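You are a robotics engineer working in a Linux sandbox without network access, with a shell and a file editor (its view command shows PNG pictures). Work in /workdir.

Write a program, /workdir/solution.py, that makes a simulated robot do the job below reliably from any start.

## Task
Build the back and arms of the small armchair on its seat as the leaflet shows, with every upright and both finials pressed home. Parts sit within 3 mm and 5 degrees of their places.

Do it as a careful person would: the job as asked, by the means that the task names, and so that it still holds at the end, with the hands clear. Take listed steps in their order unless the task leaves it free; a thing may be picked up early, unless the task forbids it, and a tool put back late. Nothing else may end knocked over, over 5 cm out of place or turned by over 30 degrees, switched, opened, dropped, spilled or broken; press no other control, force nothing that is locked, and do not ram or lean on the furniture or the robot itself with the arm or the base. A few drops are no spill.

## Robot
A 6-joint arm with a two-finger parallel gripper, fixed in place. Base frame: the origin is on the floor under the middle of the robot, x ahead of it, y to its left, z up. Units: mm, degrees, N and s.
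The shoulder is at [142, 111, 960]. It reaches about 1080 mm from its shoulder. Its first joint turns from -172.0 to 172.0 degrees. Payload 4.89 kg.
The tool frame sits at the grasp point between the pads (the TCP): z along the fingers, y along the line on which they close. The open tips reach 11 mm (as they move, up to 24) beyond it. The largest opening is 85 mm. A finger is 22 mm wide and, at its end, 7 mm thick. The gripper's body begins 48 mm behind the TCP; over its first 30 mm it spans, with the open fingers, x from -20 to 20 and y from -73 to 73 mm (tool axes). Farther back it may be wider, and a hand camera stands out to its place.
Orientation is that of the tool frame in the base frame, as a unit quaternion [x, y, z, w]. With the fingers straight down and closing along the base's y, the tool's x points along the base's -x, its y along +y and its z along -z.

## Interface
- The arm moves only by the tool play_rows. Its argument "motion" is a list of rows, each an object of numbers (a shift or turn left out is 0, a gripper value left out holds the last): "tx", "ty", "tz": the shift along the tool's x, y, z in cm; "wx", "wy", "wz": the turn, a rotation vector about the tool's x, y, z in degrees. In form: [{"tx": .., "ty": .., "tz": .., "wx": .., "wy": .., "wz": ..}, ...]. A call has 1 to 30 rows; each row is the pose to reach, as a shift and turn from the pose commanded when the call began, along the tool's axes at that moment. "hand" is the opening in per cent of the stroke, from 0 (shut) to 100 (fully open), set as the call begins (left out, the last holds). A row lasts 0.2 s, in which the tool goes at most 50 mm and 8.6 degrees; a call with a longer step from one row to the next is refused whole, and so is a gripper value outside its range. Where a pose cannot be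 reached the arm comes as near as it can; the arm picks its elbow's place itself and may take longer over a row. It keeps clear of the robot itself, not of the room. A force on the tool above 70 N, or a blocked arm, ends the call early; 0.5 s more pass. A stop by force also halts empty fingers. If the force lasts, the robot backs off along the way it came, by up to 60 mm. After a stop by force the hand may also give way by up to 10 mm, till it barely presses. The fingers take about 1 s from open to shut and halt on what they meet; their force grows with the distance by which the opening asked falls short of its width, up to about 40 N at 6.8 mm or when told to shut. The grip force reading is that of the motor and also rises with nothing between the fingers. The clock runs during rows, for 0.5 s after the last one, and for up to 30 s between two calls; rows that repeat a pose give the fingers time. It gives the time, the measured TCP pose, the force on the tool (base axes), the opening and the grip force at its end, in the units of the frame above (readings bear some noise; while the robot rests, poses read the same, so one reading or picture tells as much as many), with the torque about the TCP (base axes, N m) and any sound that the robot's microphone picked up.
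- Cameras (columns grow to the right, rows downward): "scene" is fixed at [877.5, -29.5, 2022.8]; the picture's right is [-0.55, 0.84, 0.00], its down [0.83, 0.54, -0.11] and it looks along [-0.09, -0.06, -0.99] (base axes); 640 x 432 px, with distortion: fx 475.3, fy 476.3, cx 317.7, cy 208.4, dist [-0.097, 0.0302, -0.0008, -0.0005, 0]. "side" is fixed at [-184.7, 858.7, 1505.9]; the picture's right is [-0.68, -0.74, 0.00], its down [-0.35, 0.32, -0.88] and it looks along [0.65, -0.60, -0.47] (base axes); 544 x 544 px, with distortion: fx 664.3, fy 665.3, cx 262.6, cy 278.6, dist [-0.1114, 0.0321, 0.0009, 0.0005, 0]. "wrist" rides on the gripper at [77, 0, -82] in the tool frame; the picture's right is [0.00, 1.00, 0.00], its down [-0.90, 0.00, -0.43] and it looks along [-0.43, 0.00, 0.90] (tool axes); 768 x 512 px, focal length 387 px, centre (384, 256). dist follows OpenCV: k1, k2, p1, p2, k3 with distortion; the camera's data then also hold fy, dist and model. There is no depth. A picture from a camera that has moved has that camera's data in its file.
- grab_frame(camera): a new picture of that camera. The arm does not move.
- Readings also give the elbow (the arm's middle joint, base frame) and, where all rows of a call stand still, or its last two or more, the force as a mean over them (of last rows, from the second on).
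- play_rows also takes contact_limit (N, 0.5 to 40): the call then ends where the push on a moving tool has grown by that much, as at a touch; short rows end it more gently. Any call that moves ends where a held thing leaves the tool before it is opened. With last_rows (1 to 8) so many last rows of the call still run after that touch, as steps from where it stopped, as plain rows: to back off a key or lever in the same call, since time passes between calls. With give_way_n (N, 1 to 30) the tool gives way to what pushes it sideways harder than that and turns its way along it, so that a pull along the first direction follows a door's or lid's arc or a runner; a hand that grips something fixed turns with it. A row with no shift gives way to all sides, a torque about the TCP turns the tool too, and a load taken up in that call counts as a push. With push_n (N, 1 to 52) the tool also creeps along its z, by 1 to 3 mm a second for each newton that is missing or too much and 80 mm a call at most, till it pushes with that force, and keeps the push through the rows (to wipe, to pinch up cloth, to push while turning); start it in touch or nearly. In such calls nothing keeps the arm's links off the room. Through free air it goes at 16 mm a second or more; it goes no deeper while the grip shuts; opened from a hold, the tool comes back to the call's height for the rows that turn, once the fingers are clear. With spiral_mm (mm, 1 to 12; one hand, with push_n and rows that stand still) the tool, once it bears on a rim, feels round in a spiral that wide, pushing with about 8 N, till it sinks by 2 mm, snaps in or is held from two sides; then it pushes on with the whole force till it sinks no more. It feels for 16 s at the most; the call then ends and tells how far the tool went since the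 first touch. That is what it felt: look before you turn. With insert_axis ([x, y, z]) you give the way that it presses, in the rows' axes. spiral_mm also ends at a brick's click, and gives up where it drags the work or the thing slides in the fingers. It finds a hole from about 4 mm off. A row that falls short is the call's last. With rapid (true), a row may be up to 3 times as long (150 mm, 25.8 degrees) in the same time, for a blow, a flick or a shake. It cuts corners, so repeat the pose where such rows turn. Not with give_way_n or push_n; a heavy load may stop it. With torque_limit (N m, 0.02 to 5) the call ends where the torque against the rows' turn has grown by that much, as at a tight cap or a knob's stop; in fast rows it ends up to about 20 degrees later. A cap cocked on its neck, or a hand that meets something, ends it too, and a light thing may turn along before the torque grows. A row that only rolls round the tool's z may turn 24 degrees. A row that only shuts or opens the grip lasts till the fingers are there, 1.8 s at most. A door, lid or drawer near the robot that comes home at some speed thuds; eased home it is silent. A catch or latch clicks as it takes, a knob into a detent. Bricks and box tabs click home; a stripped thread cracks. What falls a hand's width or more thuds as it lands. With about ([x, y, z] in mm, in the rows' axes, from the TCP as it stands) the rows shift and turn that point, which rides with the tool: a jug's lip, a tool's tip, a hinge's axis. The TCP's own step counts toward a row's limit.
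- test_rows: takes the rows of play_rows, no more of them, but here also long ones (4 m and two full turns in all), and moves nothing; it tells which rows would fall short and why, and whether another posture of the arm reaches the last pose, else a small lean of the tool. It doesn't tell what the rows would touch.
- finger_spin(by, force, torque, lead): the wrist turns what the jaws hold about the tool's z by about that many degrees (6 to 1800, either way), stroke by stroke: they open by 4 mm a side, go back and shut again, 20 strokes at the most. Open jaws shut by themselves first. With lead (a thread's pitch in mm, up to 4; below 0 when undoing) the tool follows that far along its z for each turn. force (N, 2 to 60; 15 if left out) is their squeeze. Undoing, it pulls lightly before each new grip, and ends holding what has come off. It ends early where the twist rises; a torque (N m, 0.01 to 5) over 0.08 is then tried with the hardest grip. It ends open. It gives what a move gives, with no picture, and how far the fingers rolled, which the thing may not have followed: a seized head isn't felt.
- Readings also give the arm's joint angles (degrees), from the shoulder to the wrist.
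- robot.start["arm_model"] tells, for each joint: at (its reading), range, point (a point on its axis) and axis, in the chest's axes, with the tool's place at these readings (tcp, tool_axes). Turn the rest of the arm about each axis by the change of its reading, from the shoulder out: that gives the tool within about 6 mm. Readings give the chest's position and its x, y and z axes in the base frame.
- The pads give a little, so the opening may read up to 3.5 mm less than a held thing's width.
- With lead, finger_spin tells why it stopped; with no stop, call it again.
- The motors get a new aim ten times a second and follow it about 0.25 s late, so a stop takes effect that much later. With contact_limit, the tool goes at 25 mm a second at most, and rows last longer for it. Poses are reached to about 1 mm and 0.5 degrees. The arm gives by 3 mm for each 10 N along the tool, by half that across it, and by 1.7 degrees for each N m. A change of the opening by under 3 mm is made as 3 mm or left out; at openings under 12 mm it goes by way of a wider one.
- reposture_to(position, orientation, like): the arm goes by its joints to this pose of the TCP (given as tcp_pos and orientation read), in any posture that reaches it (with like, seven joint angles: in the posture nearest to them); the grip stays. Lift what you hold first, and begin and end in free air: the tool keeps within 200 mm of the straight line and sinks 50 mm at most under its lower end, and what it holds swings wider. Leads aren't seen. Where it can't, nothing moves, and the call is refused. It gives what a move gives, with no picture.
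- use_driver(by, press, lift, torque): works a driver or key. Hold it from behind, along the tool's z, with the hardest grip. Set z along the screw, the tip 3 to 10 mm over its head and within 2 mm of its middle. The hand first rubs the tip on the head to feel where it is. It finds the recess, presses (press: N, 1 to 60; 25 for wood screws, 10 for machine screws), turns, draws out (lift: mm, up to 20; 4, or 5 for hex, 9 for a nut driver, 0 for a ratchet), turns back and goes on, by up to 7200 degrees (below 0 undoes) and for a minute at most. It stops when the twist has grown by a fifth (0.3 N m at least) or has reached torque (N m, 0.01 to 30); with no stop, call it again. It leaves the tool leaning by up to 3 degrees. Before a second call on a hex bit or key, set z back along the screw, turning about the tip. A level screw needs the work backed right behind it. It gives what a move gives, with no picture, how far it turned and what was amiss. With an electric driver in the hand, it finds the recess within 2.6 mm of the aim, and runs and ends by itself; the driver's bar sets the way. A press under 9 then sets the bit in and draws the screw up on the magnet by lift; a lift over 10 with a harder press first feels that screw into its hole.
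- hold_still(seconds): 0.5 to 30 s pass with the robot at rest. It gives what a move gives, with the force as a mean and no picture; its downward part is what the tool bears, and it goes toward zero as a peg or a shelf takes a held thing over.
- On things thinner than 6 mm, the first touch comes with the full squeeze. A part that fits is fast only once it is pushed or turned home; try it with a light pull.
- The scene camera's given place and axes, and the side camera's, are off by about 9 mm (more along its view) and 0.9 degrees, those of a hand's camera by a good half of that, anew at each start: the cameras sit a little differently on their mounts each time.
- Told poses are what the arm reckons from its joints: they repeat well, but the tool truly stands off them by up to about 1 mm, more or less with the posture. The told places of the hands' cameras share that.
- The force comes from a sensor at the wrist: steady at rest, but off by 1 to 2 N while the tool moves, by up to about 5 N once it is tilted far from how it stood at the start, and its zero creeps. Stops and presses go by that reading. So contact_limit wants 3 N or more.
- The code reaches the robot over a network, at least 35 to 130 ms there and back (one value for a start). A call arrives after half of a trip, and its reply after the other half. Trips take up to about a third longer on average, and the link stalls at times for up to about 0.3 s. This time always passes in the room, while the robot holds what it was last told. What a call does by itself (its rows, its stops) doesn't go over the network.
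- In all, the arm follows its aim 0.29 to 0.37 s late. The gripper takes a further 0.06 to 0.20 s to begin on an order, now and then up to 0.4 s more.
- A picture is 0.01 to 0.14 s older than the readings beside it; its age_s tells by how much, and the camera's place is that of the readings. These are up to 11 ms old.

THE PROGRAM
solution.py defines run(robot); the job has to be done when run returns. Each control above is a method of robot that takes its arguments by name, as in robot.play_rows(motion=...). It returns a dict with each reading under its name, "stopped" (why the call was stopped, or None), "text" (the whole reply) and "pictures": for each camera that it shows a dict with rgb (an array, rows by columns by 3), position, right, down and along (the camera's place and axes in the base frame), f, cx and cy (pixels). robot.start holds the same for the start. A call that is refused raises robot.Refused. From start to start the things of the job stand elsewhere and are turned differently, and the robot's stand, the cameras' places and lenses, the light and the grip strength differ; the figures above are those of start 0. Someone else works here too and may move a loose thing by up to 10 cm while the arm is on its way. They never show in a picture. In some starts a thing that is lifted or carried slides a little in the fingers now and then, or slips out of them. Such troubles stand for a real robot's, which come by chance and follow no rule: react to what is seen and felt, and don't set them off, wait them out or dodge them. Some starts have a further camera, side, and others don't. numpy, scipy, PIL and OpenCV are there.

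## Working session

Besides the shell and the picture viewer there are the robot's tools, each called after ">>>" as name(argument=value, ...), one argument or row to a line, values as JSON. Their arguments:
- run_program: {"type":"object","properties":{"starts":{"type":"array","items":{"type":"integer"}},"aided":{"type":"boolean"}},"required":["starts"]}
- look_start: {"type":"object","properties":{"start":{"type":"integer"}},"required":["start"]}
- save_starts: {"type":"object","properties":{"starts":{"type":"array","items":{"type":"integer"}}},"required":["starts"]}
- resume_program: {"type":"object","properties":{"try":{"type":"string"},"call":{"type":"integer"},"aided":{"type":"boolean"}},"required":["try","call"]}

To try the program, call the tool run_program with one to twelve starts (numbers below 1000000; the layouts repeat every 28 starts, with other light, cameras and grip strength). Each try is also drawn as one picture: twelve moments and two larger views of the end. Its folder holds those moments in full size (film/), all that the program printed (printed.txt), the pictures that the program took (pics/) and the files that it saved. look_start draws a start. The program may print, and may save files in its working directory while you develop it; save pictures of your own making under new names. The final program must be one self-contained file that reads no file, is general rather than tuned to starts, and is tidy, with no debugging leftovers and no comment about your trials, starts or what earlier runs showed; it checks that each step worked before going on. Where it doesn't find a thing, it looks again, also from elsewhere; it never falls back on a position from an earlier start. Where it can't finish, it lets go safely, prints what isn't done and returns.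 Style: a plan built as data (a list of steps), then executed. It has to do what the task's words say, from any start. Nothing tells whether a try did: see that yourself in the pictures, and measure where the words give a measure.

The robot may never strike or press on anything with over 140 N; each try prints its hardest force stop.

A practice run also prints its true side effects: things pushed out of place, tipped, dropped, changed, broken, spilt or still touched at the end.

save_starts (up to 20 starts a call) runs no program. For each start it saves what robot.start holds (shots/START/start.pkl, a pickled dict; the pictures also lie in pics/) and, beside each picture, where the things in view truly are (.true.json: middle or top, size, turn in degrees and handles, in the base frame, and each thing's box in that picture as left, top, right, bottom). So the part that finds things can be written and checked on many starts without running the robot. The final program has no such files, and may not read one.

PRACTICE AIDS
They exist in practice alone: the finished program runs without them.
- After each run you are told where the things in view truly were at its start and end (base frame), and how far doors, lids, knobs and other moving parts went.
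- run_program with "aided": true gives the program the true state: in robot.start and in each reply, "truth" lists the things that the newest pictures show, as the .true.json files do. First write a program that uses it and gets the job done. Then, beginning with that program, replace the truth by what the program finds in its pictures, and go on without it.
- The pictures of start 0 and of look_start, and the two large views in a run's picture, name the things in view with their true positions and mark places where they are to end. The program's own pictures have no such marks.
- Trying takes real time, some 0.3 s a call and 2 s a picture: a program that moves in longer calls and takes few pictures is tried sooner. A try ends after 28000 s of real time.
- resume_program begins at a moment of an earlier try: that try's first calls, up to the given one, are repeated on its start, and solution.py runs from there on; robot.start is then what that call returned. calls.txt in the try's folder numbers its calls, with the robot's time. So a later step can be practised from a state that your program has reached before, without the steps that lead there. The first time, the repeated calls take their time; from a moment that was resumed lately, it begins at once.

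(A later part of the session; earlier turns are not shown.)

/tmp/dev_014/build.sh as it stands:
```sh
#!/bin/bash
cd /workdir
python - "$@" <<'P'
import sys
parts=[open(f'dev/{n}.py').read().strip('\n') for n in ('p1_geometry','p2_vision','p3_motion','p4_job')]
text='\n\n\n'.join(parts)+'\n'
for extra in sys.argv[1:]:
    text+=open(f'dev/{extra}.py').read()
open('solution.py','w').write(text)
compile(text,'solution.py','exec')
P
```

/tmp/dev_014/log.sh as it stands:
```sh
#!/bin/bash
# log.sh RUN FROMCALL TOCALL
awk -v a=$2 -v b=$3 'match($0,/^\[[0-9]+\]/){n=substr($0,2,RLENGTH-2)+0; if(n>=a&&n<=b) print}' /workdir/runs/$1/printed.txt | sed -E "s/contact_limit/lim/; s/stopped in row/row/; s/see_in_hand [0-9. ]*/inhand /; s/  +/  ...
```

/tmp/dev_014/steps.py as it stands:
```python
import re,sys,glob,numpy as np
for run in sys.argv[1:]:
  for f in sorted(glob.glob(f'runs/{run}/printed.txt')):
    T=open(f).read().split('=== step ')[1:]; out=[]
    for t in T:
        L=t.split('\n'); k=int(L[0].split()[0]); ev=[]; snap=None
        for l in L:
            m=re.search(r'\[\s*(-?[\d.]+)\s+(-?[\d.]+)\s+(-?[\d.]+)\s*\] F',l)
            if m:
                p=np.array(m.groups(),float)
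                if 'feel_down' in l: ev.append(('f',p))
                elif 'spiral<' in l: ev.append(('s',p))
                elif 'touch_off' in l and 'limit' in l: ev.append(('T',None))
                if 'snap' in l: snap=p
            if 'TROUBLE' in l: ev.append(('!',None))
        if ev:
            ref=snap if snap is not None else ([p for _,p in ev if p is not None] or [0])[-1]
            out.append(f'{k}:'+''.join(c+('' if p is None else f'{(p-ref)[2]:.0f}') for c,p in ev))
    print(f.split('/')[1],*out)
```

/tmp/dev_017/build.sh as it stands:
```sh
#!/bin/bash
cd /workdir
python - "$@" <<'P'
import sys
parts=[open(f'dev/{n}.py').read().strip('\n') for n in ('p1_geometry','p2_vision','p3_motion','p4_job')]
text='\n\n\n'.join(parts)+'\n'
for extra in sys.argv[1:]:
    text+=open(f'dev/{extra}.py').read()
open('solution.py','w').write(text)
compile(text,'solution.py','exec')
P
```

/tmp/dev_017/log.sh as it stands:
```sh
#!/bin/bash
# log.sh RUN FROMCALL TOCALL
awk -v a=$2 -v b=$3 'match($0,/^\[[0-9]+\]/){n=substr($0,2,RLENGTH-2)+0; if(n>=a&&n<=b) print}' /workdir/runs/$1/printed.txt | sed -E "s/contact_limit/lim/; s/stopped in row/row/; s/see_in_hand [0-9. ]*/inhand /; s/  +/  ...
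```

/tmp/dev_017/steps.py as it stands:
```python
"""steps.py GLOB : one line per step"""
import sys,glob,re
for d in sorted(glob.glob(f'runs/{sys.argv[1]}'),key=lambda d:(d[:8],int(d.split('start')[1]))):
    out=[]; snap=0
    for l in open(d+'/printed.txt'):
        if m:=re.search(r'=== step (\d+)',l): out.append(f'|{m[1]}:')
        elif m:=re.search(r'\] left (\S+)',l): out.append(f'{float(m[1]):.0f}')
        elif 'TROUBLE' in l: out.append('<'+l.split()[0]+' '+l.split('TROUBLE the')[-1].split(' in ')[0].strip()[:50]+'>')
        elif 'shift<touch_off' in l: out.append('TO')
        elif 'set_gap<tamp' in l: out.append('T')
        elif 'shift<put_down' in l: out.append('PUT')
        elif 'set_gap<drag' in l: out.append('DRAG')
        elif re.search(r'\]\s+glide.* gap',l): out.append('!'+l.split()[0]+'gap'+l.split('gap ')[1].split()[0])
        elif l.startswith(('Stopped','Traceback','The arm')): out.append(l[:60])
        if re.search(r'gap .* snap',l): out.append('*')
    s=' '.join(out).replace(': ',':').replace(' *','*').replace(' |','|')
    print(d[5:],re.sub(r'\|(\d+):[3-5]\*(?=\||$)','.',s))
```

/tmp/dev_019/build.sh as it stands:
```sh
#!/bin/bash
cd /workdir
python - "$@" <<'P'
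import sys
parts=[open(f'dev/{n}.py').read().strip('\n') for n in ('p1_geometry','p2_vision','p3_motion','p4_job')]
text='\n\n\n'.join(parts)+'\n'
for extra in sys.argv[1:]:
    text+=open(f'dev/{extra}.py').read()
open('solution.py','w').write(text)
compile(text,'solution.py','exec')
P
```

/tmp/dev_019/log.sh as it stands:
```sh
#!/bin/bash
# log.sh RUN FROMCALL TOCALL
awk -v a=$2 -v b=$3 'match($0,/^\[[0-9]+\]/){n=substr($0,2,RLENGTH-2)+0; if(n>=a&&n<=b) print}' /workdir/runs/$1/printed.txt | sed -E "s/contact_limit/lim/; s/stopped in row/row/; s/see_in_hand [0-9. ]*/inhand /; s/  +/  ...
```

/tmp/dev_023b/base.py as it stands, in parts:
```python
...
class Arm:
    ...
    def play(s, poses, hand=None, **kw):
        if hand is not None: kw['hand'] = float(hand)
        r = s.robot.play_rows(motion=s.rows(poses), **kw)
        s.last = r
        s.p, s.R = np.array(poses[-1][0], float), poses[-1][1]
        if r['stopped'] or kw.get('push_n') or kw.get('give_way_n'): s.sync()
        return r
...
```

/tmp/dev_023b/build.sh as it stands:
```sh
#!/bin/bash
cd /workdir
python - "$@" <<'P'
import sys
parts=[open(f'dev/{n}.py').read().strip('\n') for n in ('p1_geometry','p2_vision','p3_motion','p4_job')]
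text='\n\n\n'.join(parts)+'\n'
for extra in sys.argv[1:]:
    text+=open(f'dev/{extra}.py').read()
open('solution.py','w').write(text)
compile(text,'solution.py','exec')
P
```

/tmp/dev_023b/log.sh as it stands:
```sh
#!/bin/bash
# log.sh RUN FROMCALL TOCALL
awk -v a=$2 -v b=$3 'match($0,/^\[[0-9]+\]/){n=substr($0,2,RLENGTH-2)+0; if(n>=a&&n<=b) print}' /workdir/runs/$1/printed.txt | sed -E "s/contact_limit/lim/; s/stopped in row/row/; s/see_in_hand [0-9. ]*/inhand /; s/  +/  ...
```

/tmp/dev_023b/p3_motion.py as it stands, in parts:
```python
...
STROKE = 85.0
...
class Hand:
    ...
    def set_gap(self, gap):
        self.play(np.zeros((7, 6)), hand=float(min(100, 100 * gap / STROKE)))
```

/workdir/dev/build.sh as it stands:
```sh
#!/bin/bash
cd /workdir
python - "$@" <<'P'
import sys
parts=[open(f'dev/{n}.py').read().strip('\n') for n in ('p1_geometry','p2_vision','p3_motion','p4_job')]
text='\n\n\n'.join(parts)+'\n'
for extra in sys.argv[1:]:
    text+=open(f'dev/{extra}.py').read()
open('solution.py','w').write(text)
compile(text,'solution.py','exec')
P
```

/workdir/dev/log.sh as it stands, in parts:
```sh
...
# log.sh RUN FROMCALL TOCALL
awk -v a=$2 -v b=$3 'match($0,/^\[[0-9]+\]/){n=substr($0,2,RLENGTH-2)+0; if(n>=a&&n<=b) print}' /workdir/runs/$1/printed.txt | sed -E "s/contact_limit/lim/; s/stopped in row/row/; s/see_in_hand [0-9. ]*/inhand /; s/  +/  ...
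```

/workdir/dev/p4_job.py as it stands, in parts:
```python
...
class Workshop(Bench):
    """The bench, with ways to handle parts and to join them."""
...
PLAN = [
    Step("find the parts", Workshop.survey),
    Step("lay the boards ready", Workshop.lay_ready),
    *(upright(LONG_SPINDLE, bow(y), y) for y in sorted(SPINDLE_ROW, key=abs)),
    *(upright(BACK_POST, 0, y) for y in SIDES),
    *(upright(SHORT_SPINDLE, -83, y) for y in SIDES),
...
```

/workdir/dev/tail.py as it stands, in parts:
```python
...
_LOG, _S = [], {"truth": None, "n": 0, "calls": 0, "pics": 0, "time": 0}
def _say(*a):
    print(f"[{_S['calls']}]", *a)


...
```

```bash
cd /workdir; cat > dev/x_slip.py <<'E'

_SLIPS = {2: 12, 3: 8, 4: 13, 5: 4, 7: 10, 9: 6, 11: 9}
_UNTIL = 12
_hop0, _carry0 = Workshop.hop, Workshop.carry_out


def _carry1(self, step):
    _S["step"], _S["hops"] = PLAN.index(step), 0
    return _carry0(self, step)


def _hop1(self, goal):
    _S["hops"] += 1
    if _SLIPS.get(_S["step"]) == _S["hops"]:
        _say("INJECTED slip")
        self.hand.play(np.zeros((1, 6)), hand=float(100 * (self.hand.gap + 1.0) / STROKE))
        self.hand.set_gap(0)
    return _hop0(self, goal)


Workshop.hop, Workshop.carry_out = _hop1, _carry1
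E
dev/build.sh tail x_slip
```

```text
(no output)
```

>>> run_program(
  starts=[73,76,71],
  aided=true,
)

```text
start 73: the program ran to its end; ended at 689 s after 310 calls; force stops 0; side effects: none; picture: runs/027_start73/film.png
truly, at the start (base frame, mm): chair arm middle [709.0, -457.0, 749.0], turned -90.0 degrees; chair arm middle [790.0, -599.0, 749.0], turned -84.0 degrees; curved crest rail middle [848.0, 400.0, 761.0], turned 47.0 degrees; back post middle [903.0, 196.0, 883.0], turned -88.0 degrees; back post middle [905.0, 140.0, 883.0], turned -88.0 degrees; long spindle middle [847.0, 194.0, 863.0], turned -88.0 degrees; long spindle middle [849.0, 138.0, 863.0], turned -88.0 degrees; long spindle middle [791.0, 192.0, 863.0], turned -88.0 degrees; long spindle middle [793.0, 136.0, 863.0], turned -88.0 degrees; long spindle middle [736.0, 162.0, 863.0], turned -88.0 degrees; arm stump middle [853.0, -327.0, 814.0], turned -88.0 degrees; arm stump middle [855.0, -382.0, 814.0], turned -88.0 degrees; short spindle middle [797.0, -328.0, 814.0], turned -88.0 degrees; short spindle middle [799.0, -384.0, 814.0], turned -88.0 degrees; ball finial middle [741.0, -330.0, 791.0], turned -88.0 degrees; ball finial middle [743.0, -386.0, 791.0], turned -88.0 degrees
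truly, at the end (base frame, mm): chair arm middle [709.0, -457.0, 749.0], turned -90.0 degrees; chair arm middle [790.0, -599.0, 749.0], turned -84.0 degrees; curved crest rail middle [848.0, 400.0, 761.0], turned 47.0 degrees; back post middle [903.0, 196.0, 883.0], turned -88.0 degrees; back post middle [905.0, 140.0, 883.0], turned -88.0 degrees; long spindle middle [847.0, 194.0, 863.0], turned -88.0 degrees; long spindle middle [849.0, 138.0, 863.0], turned -88.0 degrees; long spindle middle [841.0, -49.0, 769.0], turned -123.0 degrees; long spindle middle [873.0, -138.0, 861.0], turned -47.0 degrees; long spindle middle [874.0, -100.0, 861.0], turned -116.0 degrees; arm stump middle [853.0, -327.0, 814.0], turned -88.0 degrees; arm stump middle [855.0, -382.0, 814.0], turned -88.0 degrees; short spindle middle [797.0, -328.0, 814.0], turned -88.0 degrees; short spindle middle [799.0, -384.0, 814.0], turned -88.0 degrees; ball finial middle [741.0, -330.0, 791.0], turned -88.0 degrees; ball finial middle [743.0, -386.0, 791.0], turned -88.0 degrees
                                                                                                                                                                                                                                                                                                                                                                                                                                                                                                                                                                                                                                                                                                                                                                                                                                                                                                                                                                                                           
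.                                                                                                                                                                                                                                                                                                                                                                                                                                                                                                                                                                                                                                                                                                                                                                                                                                                                                                                                                                                                                                                                                                                                                                                                                                                                                                                                                                                                                                                                                                                                                            
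calls 310 real 496 cpu 90

start 76: the program ran to its end; ended at 1432 s after 648 calls; force stops 0; side effects: none; picture: runs/027_start76/film.png
truly, at the start (base frame, mm): chair arm middle [711.0, -374.0, 749.0], turned -91.0 degrees; chair arm middle [651.0, -531.0, 749.0], turned -14.0 degrees; curved crest rail middle [659.0, 469.0, 761.0], turned 27.0 degrees; back post middle [748.0, 279.0, 883.0], turned -87.0 degrees; back post middle [751.0, 223.0, 883.0], turned -87.0 degrees; long spindle middle [692.0, 276.0, 863.0], turned -87.0 degrees; long spindle middle [695.0, 220.0, 863.0], turned -87.0 degrees; long spindle middle [637.0, 274.0, 863.0], turned -87.0 degrees; long spindle middle [639.0, 218.0, 863.0], turned -87.0 degrees; long spindle middle [582.0, 243.0, 863.0], turned -87.0 degrees; arm stump middle [771.0, -216.0, 814.0], turned -78.0 degrees; arm stump middle [782.0, -271.0, 814.0], turned -78.0 degrees; short spindle middle [716.0, -227.0, 814.0], turned -78.0 degrees; short spindle middle [728.0, -282.0, 814.0], turned -78.0 degrees; ball finial middle [661.0, -239.0, 791.0], turned -78.0 degrees; ball finial middle [673.0, -294.0, 791.0], turned -78.0 degrees
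truly, at the end (base frame, mm): chair arm middle [711.0, -374.0, 749.0], turned -91.0 degrees; chair arm middle [651.0, -531.0, 749.0], turned -14.0 degrees; curved crest rail middle [659.0, 469.0, 761.0], turned 27.0 degrees; back post middle [748.0, 121.0, 882.0], turned -139.0 degrees; back post middle [748.0, -120.0, 882.0], turned -70.0 degrees; long spindle middle [763.0, 76.0, 861.0], turned -109.0 degrees; long spindle middle [764.0, -76.0, 862.0], turned -46.0 degrees; long spindle middle [772.0, 38.0, 861.0], turned -106.0 degrees; long spindle middle [772.0, -38.0, 861.0], turned -49.0 degrees; long spindle middle [774.0, 0.0, 861.0], turned -102.0 degrees; arm stump middle [771.0, -216.0, 814.0], turned -78.0 degrees; arm stump middle [782.0, -271.0, 814.0], turned -78.0 degrees; short spindle middle [671.0, -201.0, 748.0], turned 99.0 degrees; short spindle middle [728.0, -282.0, 814.0], turned -78.0 degrees; ball finial middle [661.0, -239.0, 791.0], turned -78.0 degrees; ball finial middle [673.0, -294.0, 791.0], turned -78.0 degrees
                                                                                                                                                                                                                                                                                                                                                                                                                                                                                                                                                                                                                                                                                                                                                                                                                                                                                                                                                                                                         
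.                                                                                                                                                                                                                                                                                                                                                                                                                                                                                                                                                                                                                                                                                                                                                                                                                                                                                                                                                                                                                                                                                                                                                                                                                                                                                                                                                                                                                                                                                                                                                            
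calls 648 real 1164 cpu 246

start 71: the program ran to its end; ended at 980 s after 408 calls; force stops 0; side effects: none; picture: runs/027_start71/film.png
truly, at the start (base frame, mm): chair arm middle [832.0, -347.0, 749.0], turned -84.0 degrees; chair arm middle [762.0, -455.0, 749.0], turned -103.0 degrees; curved crest rail middle [790.0, 433.0, 761.0], turned 4.0 degrees; back post middle [946.0, 284.0, 883.0], turned -86.0 degrees; back post middle [951.0, 228.0, 883.0], turned -86.0 degrees; long spindle middle [891.0, 279.0, 863.0], turned -86.0 degrees; long spindle middle [895.0, 224.0, 863.0], turned -86.0 degrees; long spindle middle [835.0, 275.0, 863.0], turned -86.0 degrees; long spindle middle [839.0, 220.0, 863.0], turned -86.0 degrees; long spindle middle [781.0, 243.0, 863.0], turned -86.0 degrees; arm stump middle [786.0, -217.0, 814.0], turned -92.0 degrees; arm stump middle [784.0, -273.0, 814.0], turned -92.0 degrees; short spindle middle [730.0, -216.0, 814.0], turned -92.0 degrees; short spindle middle [728.0, -272.0, 814.0], turned -92.0 degrees; ball finial middle [674.0, -214.0, 791.0], turned -92.0 degrees; ball finial middle [672.0, -270.0, 791.0], turned -92.0 degrees
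truly, at the end (base frame, mm): chair arm middle [832.0, -347.0, 749.0], turned -84.0 degrees; chair arm middle [762.0, -455.0, 749.0], turned -103.0 degrees; curved crest rail middle [790.0, 433.0, 761.0], turned 4.0 degrees; back post middle [946.0, 283.0, 883.0], turned -86.0 degrees; back post middle [966.0, 224.0, 883.0], turned -86.0 degrees; long spindle middle [891.0, 279.0, 863.0], turned -86.0 degrees; long spindle middle [915.0, 255.0, 783.0], turned 107.0 degrees; long spindle middle [871.0, 39.0, 861.0], turned -177.0 degrees; long spindle middle [873.0, -37.0, 861.0], turned -39.0 degrees; long spindle middle [874.0, 0.0, 861.0], turned -108.0 degrees; arm stump middle [786.0, -217.0, 814.0], turned -92.0 degrees; arm stump middle [784.0, -273.0, 814.0], turned -92.0 degrees; short spindle middle [730.0, -216.0, 814.0], turned -92.0 degrees; short spindle middle [728.0, -272.0, 814.0], turned -92.0 degrees; ball finial middle [674.0, -214.0, 791.0], turned -92.0 degrees; ball finial middle [672.0, -270.0, 791.0], turned -92.0 degrees
                                                                                                                                                                                                                                                                                                                                                                                                                                                                                                                                                                                                                                                                                                                                                                                                                                                                                                                                                                                                          
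.                                                                                                                                                                                                                                                                                                                                                                                                                                                                                                                                                                                                                                                                                                                                                                                                                                                                                                                                                                                                                                                                                                                                                                                                                                                                                                                                                                                                                                                                                                                                                            
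calls 408 real 695 cpu 161
```

```bash
cd /workdir; python dev/steps.py '027_*' | cut -c1-900; grep -h -A7 INJECTED runs/027_start76/printed.txt | sed -E "s/see_in_hand [0-9. ]*/inhand /; s/  +/ /g" | cut -c1-150 | head -70
```

```text
027_start71 ..|2:HOP[76] slid(-42,2°) TO slid(-4,-8°) TO 5*|3:HOP[146] slid(-30,-0°) TO 5*|4:HOP[226] slid(-37,-0°) TO slid(-4,-2°) TO 5*|5:HOP[294] <[295] long spindle doesn't stay> <[314] long spindle isn't where it was seen> <[336] long spindle isn't where it was seen> <[358] long spindle isn't where it was seen> <[380] long spindle isn't where it was seen> <[402] long spindle isn't where it was seen> Stopped, as the long spindle isn't where it was seen. Not do
027_start73 ..|2:HOP[76] slid(-33,1°) TO 11*|3:HOP[136] slid(-32,-0°) TO 11*|4:HOP[226] <[227] long spindle doesn't stay> <[245] long spindle isn't to be seen> <[261] long spindle isn't to be seen> <[277] long spindle isn't to be seen> <[293] long spindle isn't to be seen> <[309] long spindle isn't to be seen> Stopped, as the long spindle isn't to be seen. Not done:pre
027_start76 ..|2:HOP[76] slid(-50,2°) TO 5*|3:HOP[131] slid(-28,3°) slid(-11,-9°) TO slid(-5,-0°) TO 11*|4:<[223] hand was stopped> HOP[223] slid(-55,-1°) TO 10*|5:HOP[283] slid(-29,4°) TO slid(-4,-12°) TO 10*.|7:HOP[418] slid(-48,2°) TO 11*.|9:HOP[538] <[539] short spindle doesn't stay> <[558] short spindle isn't where it was seen> <[580] short spindle isn't where it was seen> <[602] short spindle isn't where it was seen> <[624] short spindle isn't where it was seen> <[646] short spindle isn't where it was seen> Stopped, as the short spindle isn't where it was seen. Not d
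[72] INJECTED slip
[73] _hop1<carry<enter {'hand': 17.8} [739.5 22.5 881. ] F [ 1.3 0.6 -1.6] M0.08 gap 15.6 0.1 
[74] set_gap<_hop1<carry {'hand': 0.0} [739.5 22.5 881.1] F [ 1.2 0.7 -1.5] M0.06 gap 14.1 38.7 
[76] fit#8 hop long spindle moved [-0.5 0.4 0. 0.1 0.4 -0. ] share 0.42 yaw 0.1 true-fit [ -1.2 -1. -50. ] yaw -101.0 tilt 1
[76] HOPFAIL [767.3 -1.3 881. ] 14.1
[77] set_gap<carry<enter {'hand': 0.0} [767.3 -1.3 881.1] F [ 1.1 0.8 -1.5] M0.11 gap 14.1 39.1 
[78] shift<lift<carry {'contact_limit': 6} [767.1 -1.2 925.8] F [ 1.3 0.6 -2.4] M0.08 gap 14.1 39.4 
[79] fit#9 inhand long spindle moved [ -2.9 -0.1 -49.6 0.2 1.5 -0. ] share 0.97 yaw 0.1 true-fit [-0.7 -0.2 -0.2] yaw -101.0 tilt 1
--
[127] INJECTED slip
[128] _hop1<carry<enter {'hand': 17.8} [567.2 119.7 861.5] F [ 0.5 0.3 -2.2] M0.12 gap 14.7 0.0 
[129] set_gap<_hop1<carry {'hand': 0.0} [567.2 119.6 861.5] F [ 0.6 0.1 -2. ] M0.11 gap 14.1 38.8 
[131] fit#15 hop long spindle moved [-0.6 -0. 0. 0. 0.5 -0. ] share 0.47 yaw 33.7 true-fit [-12.6 -8. -31.6] yaw -73.0 tilt 6
[131] HOPFAIL [590.8 92.1 861.6] 14.1
[132] set_gap<carry<enter {'hand': 0.0} [590.8 92.2 861.6] F [ 0.4 0.3 -1.9] M0.15 gap 14.1 38.5 
[133] shift<lift<carry {'contact_limit': 6} [590.9 92.2 906.1] F [ 0.5 0. -3. ] M0.22 gap 14.1 38.6 
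[134] fit#16 inhand long spindle moved [ -4.9 0.7 -27.6 0.3 3.1 -0. ] share 0.84 yaw 33.7 true-fit [-13.1 -8.8 -4.3] yaw -73.0 tilt 6
--
[220] INJECTED slip
[221] _hop1<carry<enter {'hand': 17.8} [765.8 37.5 881. ] F [ 1. 0.7 -1.4] M0.12 gap 15.6 0.0 
[222] set_gap<_hop1<carry {'hand': 0.0} [765.8 37.5 881. ] F [ 1. 0.7 -1.2] M0.13 gap 13.6 39.3 
[223] glide<hop<_hop2 {'contact_limit': 8} [765. 37.3 869.7] F [ 1. 1. -0.9] M0.13 gap 13.6 39.0 stopped in row 3: touch 
[223] TROUBLE the hand was stopped in row 3: the force on the tool changed by as much as was asked; the commanded pose now lies on the row's line, as 
[223] HOPFAIL [765. 37.3 869.7] 13.6
[224] set_gap<carry<enter {'hand': 0.0} [765.2 37.4 870.1] F [ 0.8 0.9 -1. ] M0.14 gap 13.6 38.6 
[225] shift<lift<carry {'contact_limit': 6} [765.4 37.1 915.5] F [ 1.2 0.4 -1.9] M0.09 gap 13.6 39.1 
--
[279] INJECTED slip
[280] _hop1<carry<enter {'hand': 17.8} [631.5 198.1 881.4] F [ 1.4 0.2 -2.1] M0.04 gap 14.7 0.0 
[281] set_gap<_hop1<carry {'hand': 0.0} [631.5 198.1 881.5] F [ 1.6 0. -1.9] M0.02 gap 13.6 38.3 
[283] fit#29 hop long spindle moved [-0.1 -0.8 -0. -0.1 0.1 0. ] share 0.45 yaw 24.1 true-fit [-14.7 -5.4 -38.1] yaw -81.0 tilt 7
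[283] HOPFAIL [639.9 163.2 881.2] 13.6
[284] set_gap<carry<enter {'hand': 0.0} [639.9 163.2 881.1] F [ 0.7 0.4 -1.7] M0.05 gap 13.6 39.0 
[285] shift<lift<carry {'contact_limit': 6} [639.4 163.3 925.8] F [ 0.7 0.1 -2.8] M0.16 gap 13.6 38.8 
[286] fit#30 inhand long spindle moved [ -7. -0.1 -28.6 0.1 4.5 -0. ] share 0.81 yaw 24.3 true-fit [-15.4 -6.4 -8.7] yaw -81.0 tilt 7
--
[414] INJECTED slip
[415] _hop1<carry<enter {'hand': 29.9} [683. -31.4 881.3] F [ 0.9 1. -1.5] M0.17 gap 25.5 0.1 
[416] set_gap<_hop1<carry {'hand': 0.0} [682.9 -31.4 881.3] F [ 0.9 1.1 -1.2] M0.15 gap 23.1 38.6 
[418] fit#41 hop back post moved [ 0.1 -0.2 -0. -0. -0. 0. ] share 0.11 yaw -6.3 true-fit [ -0.2 0.7 -51.1] yaw -111.0 tilt 1
[418] HOPFAIL [681.6 -71. 881.2] 23.1
[419] set_gap<carry<enter {'hand': 0.0} [681.6 -70.9 881.2] F [ 1.4 0.9 -1.2] M0.18 gap 23.1 38.6 
[420] shift<lift<carry {'contact_limit': 6} [681.8 -70.7 926. ] F [ 1.4 0.7 -2.1] M0.11 gap 23.1 38.9 
[421] fit#42 inhand back post moved [ -2.9 0.2 -48.4 -0. 1.5 0. ] share 0.90 yaw -6.3 true-fit [-1.1 0. -2.4] yaw -111.0 tilt 1
--
[534] INJECTED slip
[535] _hop1<carry<enter {'hand': 18.5} [ 595. -186.2 861.4] F [ 1.8 0.7 -0.8] M0.17 gap 16.1 0.0 
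[536] set_gap<_hop1<carry {'hand': 0.0} [ 595. -186.2 861.4] F [ 1.8 0.7 -0.8] M0.18 gap 0.0 29.8 
[538] fit#52 hop short spindle moved [ 2.5 -1.1 0. -0.2 -2.1 -0. ] share 0.45 yaw -16.7 true-fit [ 47.5 -34.9 -110.4] yaw 99.0 tilt 91
[538] HOPFAIL [ 616. -163.3 861.6] 0.0
[539] set_gap<carry<enter {'hand': 0.0} [ 616. -163.3 861.6] F [ 1.1 0.2 -0.7] M0.11 gap 0.0 30.0 
[539] TROUBLE the short spindle doesn't stay in the fingers in carry<enter<press_in<carry_out
[540] set_gap<free_hand<carry_out {'hand': 0.0} [ 616. -163.3 861.6] F [ 1.1 0.2 -0.7] M0.10 gap 0.0 30.3 
```

```bash
cd /workdir; ls runs | sed 's/_.*//' | uniq -c | tr '\n' ' '; python - <<'E'
import glob,re
for f in sorted(glob.glob('runs/0[12]*/printed.txt')):
    if f[5:8] in ('025','027'): continue
    step=None; out=[]; txt=open(f).read()
    if 'INJECTED' in txt: continue
    last=0
    for l in txt.splitlines():
        if m:=re.search(r'=== step (\d+)',l): step=int(m[1]); last=step
        elif 'left the tool' in l and 'TROUBLE' not in l: out.append(f'{step}:LEFT')
        elif (m:=re.search(r'(see_in_hand|inhand)[\d. ]* (\D+) moved \[ *(\S+) +(\S+) +(\S+) .*true-fit \[ *(\S+) +(\S+) +(\S+?) *\]',l)) and max(abs(float(m[5])),abs(float(m[8])))>3.5: out.append(f'{step}:{float(m[5])+float(m[8]):.0f}')
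    if out: print(f[5:-12],last,' '.join(dict.fromkeys(out))[:150])
E
```

```text
      1 003       1 004       1 005       1 006       1 007       1 008       1 009       1 010       3 011       1 012       1 013      12 014       1 015       1 016      12 017       1 018      12 019       1 020       1 021       2 022      12 023       3 024       2 025      12 026       3 027 011_start2 10 10:-0
014_start0 15 15:-0 15:-4
014_start11 17 16:1
014_start15 17 8:5 13:-3 14:-4 15:2
014_start22 17 5:6
014_start3 15 13:2 14:2
014_start4 6 6:-41
014_start6 7 7:6 7:4
014_start7 15 13:-3 15:-2
014_start8 8 6:4 8:6
014_start9 17 12:-13 13:3 14:2
017_start14 17 14:-13
017_start16 17 14:-4
017_start17 17 13:-3
017_start18 17 14:4
017_start19 15 14:-5
017_start7 17 13:-3 14:LEFT
017_start8 17 13:3 15:-18 15:-6
019_start1 17 13:-11
019_start19 4 2:-2 4:-25 4:-36
019_start2 17 15:-18 15:-12
019_start21 17 2:-39
019_start23 6 6:-40
019_start25 17 13:-7 13:-5 14:LEFT 14:-8
019_start27 17 12:-6
023_start31 14 13:-2 14:-6 14:-11 14:11
023_start33 3 3:-77 3:LEFT
023_start35 17 7:-4 13:-5 13:-6 14:11
023_start37 17 13:LEFT
023_start38 17 13:-2
023_start49 7 7:-77
024_start49 17 4:-29
026_start57 17 7:0 7:4 14:-7
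026_start58 17 7:-17 13:-14 15:-8
026_start64 17 14:-7
026_start68 17 14:-10 15:-3 15:4 15:-18
026_start69 17 15:-5
026_start73 6 6:-56 6:40
```

```bash
cd /workdir; dev/log.sh 027_start76 541 582 170; ls runs/027_start76/pics | tail -42 | head -12; cat dev/t_inhand.py | head -40
```

```text
[543] find tall rack [668. 248. 740. 2. -0. 0.] 0.93 
[543] find short rack [715.9 -252.1 740. 10. -0. 0.] 0.92 
[543] find chair arm [794.1 -375.1 740. -2. -0. 0.] 0.94 true-fit [6. -2. 0.] yaw -91.0 tilt 0
[543] find chair arm [668.8 -437.4 740. 74. -0. 0.] 0.89 true-fit [6.7 -8. 0.] yaw -14.0 tilt 0
[543] find crest rail [669.4 465.3 740. 116. -0. 0.] 0.79 true-fit [-6.9 -3.5 0.] yaw 27.0 tilt 0
[543] find short spindle [1066.3 12.5 748.8 102. -88.8 -180.] 0.47 true-fit [-352. -230. 66.7] yaw -78.0 tilt 0
[558] TROUBLE the short spindle isnt where it was seen in locate<outer<fetch
[558] fit#53 locate 0.00 0.00 short spindle moved [-6.6 -408.5 256.3 -15. -0. -0.3] share 0.00 yaw 117.0 true-fit [-22. 100. 65.7] yaw -78.0 tilt 0
[565] find tall rack [668. 248. 740. 2. -0. 0.] 0.93 
[565] find short rack [715.9 -252.1 740. 10. -0. 0.] 0.92 
[565] find chair arm [794.1 -375.1 740. -2. -0. 0.] 0.94 true-fit [6. -2. 0.] yaw -91.0 tilt 0
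[565] find chair arm [668.8 -441.4 740. 74. -0. 0.] 0.89 true-fit [6.7 -4. 0.] yaw -14.0 tilt 0
[565] find crest rail [669.4 465.3 740. 116. -0. 0.] 0.78 true-fit [-6.9 -3.5 0.] yaw 27.0 tilt 0
[565] find short spindle [1066.3 12.5 748.8 102. -88.8 -180.] 0.47 true-fit [-352. -230. 66.7] yaw -78.0 tilt 0
[580] TROUBLE the short spindle isnt where it was seen in locate<outer<fetch
[580] fit#54 locate 0.00 0.00 short spindle moved [-6.6 -408.5 256.3 -15. -0. -0.3] share 0.00 yaw 117.0 true-fit [-22. 100. 65.7] yaw -78.0 tilt 0
591_wrist.json
591_wrist.png
596_scene.json
596_scene.png
603_wrist.json
603_wrist.png
605_wrist.json
605_wrist.png
611_wrist.json
611_wrist.png
618_scene.json
618_scene.png
import sys,glob,pickle,time
for n in ('p1_geometry','p2_vision'): exec(open(f'dev/{n}.py').read())
np.set_printoptions(suppress=True,linewidth=200,precision=1)
SH={s.name:s for s in (LONG_SPINDLE, BACK_POST, SHORT_SPINDLE, ARM_STUMP, FINIAL, CHAIR_ARM, CREST_RAIL)}
def view_of(r):
    v=View.__new__(View); v.told,v.pose,v.focus,v.centre,v.size=r['told'],r['cam'],r['f'],r['c'],r['size']; v.distortion=np.zeros(5)
    v.rgb=cv2.imdecode(r['jpg'],1)[...,::-1].astype(np.float32); return v
def records(pat,names):
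    for f in sorted(glob.glob(f'runs/{pat}/log.pkl')):
        for i,r in enumerate(pickle.load(open(f,'rb'))):
            if r['who'].startswith('see_in_hand') and r['shape'] in names and r['truth']:
                T=r['truth']; T=T['things'] if isinstance(T,dict) else T
                sh=SH[r['shape']]; mid=np.r_[(sh.points.max(0)+sh.points.min(0))[:2]/2,sh.height/2]
                c=[x for x in T if sh.name in x['name']]
                if c: yield f[5:-8]+f':{i}',r,sh,mid,min(c,key=lambda x:norm(np.array(x['centre'])-moved(r['out'],mid)))
def tilt(p): return np.degrees(np.arccos(min(1,p[2,2])))
```

```bash
cd /workdir; python - <<'E'
import cv2,glob,numpy as np
def last(r):
    f=sorted(glob.glob(f'runs/{r}/pics/*_scene.png'))[-1]; im=cv2.imread(f); return im
ims=[last(r) for r in ('027_start76','027_start73','027_start71')]
cv2.imwrite('pics/show.png',np.hstack([cv2.resize(im[20:330,130:490],None,fx=1.7,fy=1.7,interpolation=cv2.INTER_CUBIC) for im in ims]))
E
```

```text
(no output)
```

View /workdir/pics/show.png

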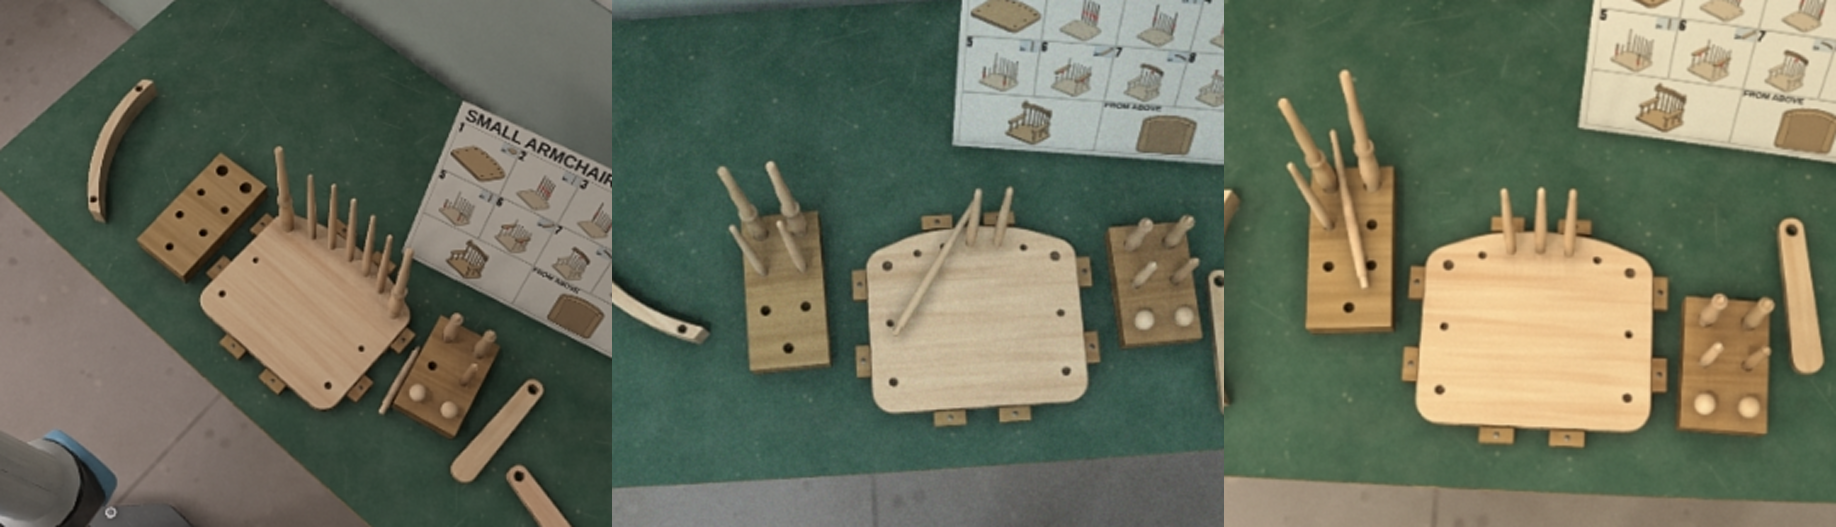

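```bash
cd /workdir; dev/build.sh tail; rm -rf /tmp/dev_028; cp -r dev /tmp/dev_028
```

```text
(no output)
```

>>> run_program(
  starts=[56,59,61,63,65,66,67,72,75,77,78,79],
  aided=true,
)

```text
start 56: the program ran to its end; ended at 1951 s after 972 calls; force stops 0; side effects: none; picture: runs/028_start56/film.png
truly, at the start (base frame, mm): chair arm middle [840.0, -426.0, 749.0], turned -90.0 degrees; chair arm middle [857.0, -582.0, 749.0], turned -28.0 degrees; curved crest rail middle [788.0, 427.0, 761.0], turned 154.0 degrees; back post middle [856.0, 288.0, 883.0], turned -83.0 degrees; back post middle [863.0, 232.0, 883.0], turned -83.0 degrees; long spindle middle [801.0, 281.0, 863.0], turned -83.0 degrees; long spindle middle [807.0, 225.0, 863.0], turned -83.0 degrees; long spindle middle [745.0, 275.0, 863.0], turned -83.0 degrees; long spindle middle [751.0, 219.0, 863.0], turned -83.0 degrees; long spindle middle [693.0, 240.0, 863.0], turned -83.0 degrees; arm stump middle [846.0, -279.0, 814.0], turned -96.0 degrees; arm stump middle [840.0, -335.0, 814.0], turned -96.0 degrees; short spindle middle [790.0, -274.0, 814.0], turned -96.0 degrees; short spindle middle [784.0, -330.0, 814.0], turned -96.0 degrees; ball finial middle [734.0, -268.0, 791.0], turned -96.0 degrees; ball finial middle [729.0, -324.0, 791.0], turned -96.0 degrees
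truly, at the end (base frame, mm): chair arm middle [807.0, -170.0, 876.0], turned -90.0 degrees; chair arm middle [808.0, 70.0, 876.0], turned -90.0 degrees; curved crest rail middle [904.0, -50.0, 983.0], turned -90.0 degrees; back post middle [897.0, 70.0, 882.0], turned -144.0 degrees; back post middle [896.0, -170.0, 882.0], turned -116.0 degrees; long spindle middle [912.0, 26.0, 861.0], turned -152.0 degrees; long spindle middle [912.0, -126.0, 861.0], turned -99.0 degrees; long spindle middle [920.0, -12.0, 861.0], turned -111.0 degrees; long spindle middle [920.0, -88.0, 861.0], turned -43.0 degrees; long spindle middle [923.0, -50.0, 861.0], turned -107.0 degrees; arm stump middle [730.0, -170.0, 812.0], turned -90.0 degrees; arm stump middle [731.0, 70.0, 812.0], turned -97.0 degrees; short spindle middle [813.0, -170.0, 812.0], turned -87.0 degrees; short spindle middle [814.0, 70.0, 812.0], turned -67.0 degrees; ball finial middle [896.0, -170.0, 1020.0], turned -108.0 degrees; ball finial middle [897.0, 70.0, 1020.0], turned -76.0 degrees
                                                                                                                                                                                                                                                                                                                                                                                                                                                                                                                                                                                                                                                                                                                                                                                                                                                                                                                                                                                                         
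.                                                                                                                                                                                                                                                                                                                                                                                                                                                                                                                                                                                                                                                                                                                                                                                                                                                                                                                                                                                                                                                                                                                                                                                                                                                                                                                                                                                                                                                                                                                                                            
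calls 972 real 1915 cpu 194

start 59: the program ran to its end; ended at 1699 s after 982 calls; force stops 0; side effects: none; picture: runs/028_start59/film.png
truly, at the start (base frame, mm): chair arm middle [762.0, -448.0, 749.0], turned -101.0 degrees; chair arm middle [726.0, -608.0, 749.0], turned -71.0 degrees; curved crest rail middle [739.0, 421.0, 761.0], turned -29.0 degrees; back post middle [814.0, 276.0, 883.0], turned -79.0 degrees; back post middle [825.0, 222.0, 883.0], turned -79.0 degrees; long spindle middle [759.0, 266.0, 863.0], turned -79.0 degrees; long spindle middle [770.0, 211.0, 863.0], turned -79.0 degrees; long spindle middle [704.0, 255.0, 863.0], turned -79.0 degrees; long spindle middle [715.0, 200.0, 863.0], turned -79.0 degrees; long spindle middle [655.0, 216.0, 863.0], turned -79.0 degrees; arm stump middle [820.0, -261.0, 814.0], turned -76.0 degrees; arm stump middle [834.0, -315.0, 814.0], turned -76.0 degrees; short spindle middle [766.0, -275.0, 814.0], turned -76.0 degrees; short spindle middle [779.0, -329.0, 814.0], turned -76.0 degrees; ball finial middle [712.0, -288.0, 791.0], turned -76.0 degrees; ball finial middle [725.0, -342.0, 791.0], turned -76.0 degrees
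truly, at the end (base frame, mm): chair arm middle [658.0, -170.0, 876.0], turned -90.0 degrees; chair arm middle [659.0, 70.0, 876.0], turned -90.0 degrees; curved crest rail middle [755.0, -51.0, 983.0], turned -90.0 degrees; back post middle [748.0, 70.0, 882.0], turned -138.0 degrees; back post middle [748.0, -170.0, 882.0], turned -74.0 degrees; long spindle middle [764.0, 25.0, 861.0], turned -166.0 degrees; long spindle middle [763.0, -126.0, 861.0], turned -35.0 degrees; long spindle middle [771.0, -12.0, 861.0], turned -162.0 degrees; long spindle middle [771.0, -88.0, 861.0], turned -45.0 degrees; long spindle middle [774.0, -50.0, 861.0], turned -104.0 degrees; arm stump middle [581.0, -170.0, 812.0], turned -105.0 degrees; arm stump middle [582.0, 70.0, 812.0], turned -117.0 degrees; short spindle middle [665.0, -170.0, 812.0], turned -77.0 degrees; short spindle middle [665.0, 70.0, 812.0], turned -45.0 degrees; ball finial middle [748.0, -170.0, 1020.0], turned -88.0 degrees; ball finial middle [748.0, 70.0, 1020.0], turned -42.0 degrees
                                                                                                                                                                                                                                                                                                                                                                                                                                                                                                                                                                                                                                                                                                                                                                                                                                                                                                                                                                                                          
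.                                                                                                                                                                                                                                                                                                                                                                                                                                                                                                                                                                                                                                                                                                                                                                                                                                                                                                                                                                                                                                                                                                                                                                                                                                                                                                                                                                                                                                                                                                                                                            
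calls 982 real 1518 cpu 86

start 61: the program ran to its end; ended at 318 s after 103 calls; force stops 0; side effects: none; picture: runs/028_start61/film.png
truly, at the start (base frame, mm): chair arm middle [724.0, -345.0, 749.0], turned -92.0 degrees; chair arm middle [728.0, -467.0, 749.0], turned -95.0 degrees; curved crest rail middle [693.0, 484.0, 761.0], turned -169.0 degrees; back post middle [801.0, 364.0, 883.0], turned -95.0 degrees; back post middle [797.0, 308.0, 883.0], turned -95.0 degrees; long spindle middle [745.0, 368.0, 863.0], turned -95.0 degrees; long spindle middle [741.0, 313.0, 863.0], turned -95.0 degrees; long spindle middle [690.0, 373.0, 863.0], turned -95.0 degrees; long spindle middle [685.0, 317.0, 863.0], turned -95.0 degrees; long spindle middle [632.0, 350.0, 863.0], turned -95.0 degrees; arm stump middle [853.0, -197.0, 814.0], turned -90.0 degrees; arm stump middle [853.0, -253.0, 814.0], turned -90.0 degrees; short spindle middle [797.0, -196.0, 814.0], turned -90.0 degrees; short spindle middle [797.0, -252.0, 814.0], turned -90.0 degrees; ball finial middle [741.0, -196.0, 791.0], turned -90.0 degrees; ball finial middle [741.0, -252.0, 791.0], turned -90.0 degrees
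truly, at the end (base frame, mm): chair arm middle [724.0, -345.0, 749.0], turned -92.0 degrees; chair arm middle [728.0, -467.0, 749.0], turned -95.0 degrees; curved crest rail middle [693.0, 484.0, 761.0], turned -169.0 degrees; back post middle [801.0, 364.0, 883.0], turned -95.0 degrees; back post middle [797.0, 308.0, 883.0], turned -95.0 degrees; long spindle middle [745.0, 368.0, 863.0], turned -95.0 degrees; long spindle middle [741.0, 313.0, 863.0], turned -95.0 degrees; long spindle middle [690.0, 373.0, 863.0], turned -95.0 degrees; long spindle middle [685.0, 317.0, 863.0], turned -95.0 degrees; long spindle middle [632.0, 350.0, 863.0], turned -95.0 degrees; arm stump middle [853.0, -197.0, 814.0], turned -90.0 degrees; arm stump middle [853.0, -253.0, 814.0], turned -90.0 degrees; short spindle middle [797.0, -196.0, 814.0], turned -90.0 degrees; short spindle middle [797.0, -252.0, 814.0], turned -90.0 degrees; ball finial middle [741.0, -196.0, 791.0], turned -90.0 degrees; ball finial middle [741.0, -252.0, 791.0], turned -90.0 degrees
                                                                                                                                                                                                                                                                                                                                                                                                                                                                                                                                                                                                                                                                                                                                                                                                                                                                                                                                                                                                           
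.                                                                                                                                                                                                                                                                                                                                                                                                                                                                                                                                                                                                                                                                                                                                                                                                                                                                                                                                                                                                                                                                                                                                                                                                                                                                                                                                                                                                                                                                                                                                                            
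calls 103 real 269 cpu 59

start 63: the program ran to its end; ended at 1843 s after 1007 calls; force stops 0; side effects: none; picture: runs/028_start63/film.png
truly, at the start (base frame, mm): chair arm middle [791.0, -418.0, 749.0], turned -90.0 degrees; chair arm middle [791.0, -499.0, 749.0], turned -86.0 degrees; curved crest rail middle [916.0, 348.0, 761.0], turned -176.0 degrees; back post middle [885.0, 219.0, 883.0], turned -92.0 degrees; back post middle [883.0, 163.0, 883.0], turned -92.0 degrees; long spindle middle [829.0, 222.0, 863.0], turned -92.0 degrees; long spindle middle [827.0, 166.0, 863.0], turned -92.0 degrees; long spindle middle [773.0, 224.0, 863.0], turned -92.0 degrees; long spindle middle [771.0, 168.0, 863.0], turned -92.0 degrees; long spindle middle [716.0, 198.0, 863.0], turned -92.0 degrees; arm stump middle [918.0, -288.0, 814.0], turned -95.0 degrees; arm stump middle [913.0, -344.0, 814.0], turned -95.0 degrees; short spindle middle [862.0, -284.0, 814.0], turned -95.0 degrees; short spindle middle [858.0, -339.0, 814.0], turned -95.0 degrees; ball finial middle [807.0, -279.0, 791.0], turned -95.0 degrees; ball finial middle [802.0, -335.0, 791.0], turned -95.0 degrees
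truly, at the end (base frame, mm): chair arm middle [808.0, -170.0, 876.0], turned -90.0 degrees; chair arm middle [809.0, 70.0, 876.0], turned -90.0 degrees; curved crest rail middle [905.0, -51.0, 983.0], turned -90.0 degrees; back post middle [898.0, 69.0, 882.0], turned -142.0 degrees; back post middle [897.0, -171.0, 882.0], turned -115.0 degrees; long spindle middle [914.0, 25.0, 861.0], turned -106.0 degrees; long spindle middle [913.0, -127.0, 861.0], turned -53.0 degrees; long spindle middle [921.0, -13.0, 861.0], turned -115.0 degrees; long spindle middle [921.0, -89.0, 861.0], turned -51.0 degrees; long spindle middle [924.0, -51.0, 861.0], turned -113.0 degrees; arm stump middle [731.0, -170.0, 812.0], turned -90.0 degrees; arm stump middle [732.0, 70.0, 812.0], turned -99.0 degrees; short spindle middle [814.0, -170.0, 812.0], turned -88.0 degrees; short spindle middle [815.0, 70.0, 812.0], turned -67.0 degrees; ball finial middle [897.0, -171.0, 1020.0], turned -100.0 degrees; ball finial middle [898.0, 69.0, 1020.0], turned -65.0 degrees
                                                                                                                                                                                                                                                                                                                                                                                                                                                                                                                                                                                                                                                                                                                                                                                                                                                                                                                                                                                                        
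.                                                                                                                                                                                                                                                                                                                                                                                                                                                                                                                                                                                                                                                                                                                                                                                                                                                                                                                                                                                                                                                                                                                                                                                                                                                                                                                                                                                                                                                                                                                                                            
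calls 1007 real 1774 cpu 101

start 65: the program ran to its end; ended at 1603 s after 921 calls; force stops 0; side effects: none; picture: runs/028_start65/film.png
truly, at the start (base frame, mm): chair arm middle [834.0, -371.0, 749.0], turned -89.0 degrees; chair arm middle [744.0, -503.0, 749.0], turned -105.0 degrees; curved crest rail middle [693.0, 441.0, 761.0], turned -179.0 degrees; back post middle [813.0, 316.0, 883.0], turned -85.0 degrees; back post middle [818.0, 261.0, 883.0], turned -85.0 degrees; long spindle middle [757.0, 312.0, 863.0], turned -85.0 degrees; long spindle middle [762.0, 256.0, 863.0], turned -85.0 degrees; long spindle middle [701.0, 307.0, 863.0], turned -85.0 degrees; long spindle middle [706.0, 251.0, 863.0], turned -85.0 degrees; long spindle middle [648.0, 275.0, 863.0], turned -85.0 degrees; arm stump middle [869.0, -233.0, 814.0], turned -88.0 degrees; arm stump middle [871.0, -289.0, 814.0], turned -88.0 degrees; short spindle middle [813.0, -235.0, 814.0], turned -88.0 degrees; short spindle middle [815.0, -291.0, 814.0], turned -88.0 degrees; ball finial middle [757.0, -238.0, 791.0], turned -88.0 degrees; ball finial middle [759.0, -294.0, 791.0], turned -88.0 degrees
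truly, at the end (base frame, mm): chair arm middle [708.0, 120.0, 876.0], turned -90.0 degrees; chair arm middle [709.0, -121.0, 877.0], turned -90.0 degrees; curved crest rail middle [805.0, 0.0, 983.0], turned -90.0 degrees; back post middle [798.0, 120.0, 882.0], turned -133.0 degrees; back post middle [798.0, -120.0, 882.0], turned -68.0 degrees; long spindle middle [813.0, 76.0, 861.0], turned -158.0 degrees; long spindle middle [814.0, -76.0, 861.0], turned -46.0 degrees; long spindle middle [821.0, 38.0, 861.0], turned -117.0 degrees; long spindle middle [821.0, -38.0, 861.0], turned -49.0 degrees; long spindle middle [824.0, 0.0, 861.0], turned -110.0 degrees; arm stump middle [632.0, -120.0, 812.0], turned -84.0 degrees; arm stump middle [632.0, 120.0, 812.0], turned -92.0 degrees; short spindle middle [715.0, -120.0, 813.0], turned -82.0 degrees; short spindle middle [715.0, 120.0, 812.0], turned -57.0 degrees; ball finial middle [798.0, -120.0, 1020.0], turned -49.0 degrees; ball finial middle [798.0, 120.0, 1020.0], turned -51.0 degrees
                                                                                                                                                                                                                                                                                                                                                                                                                                                                                                                                                                                                                                                                                                                                                                                                                                                                                                                                                                                                          
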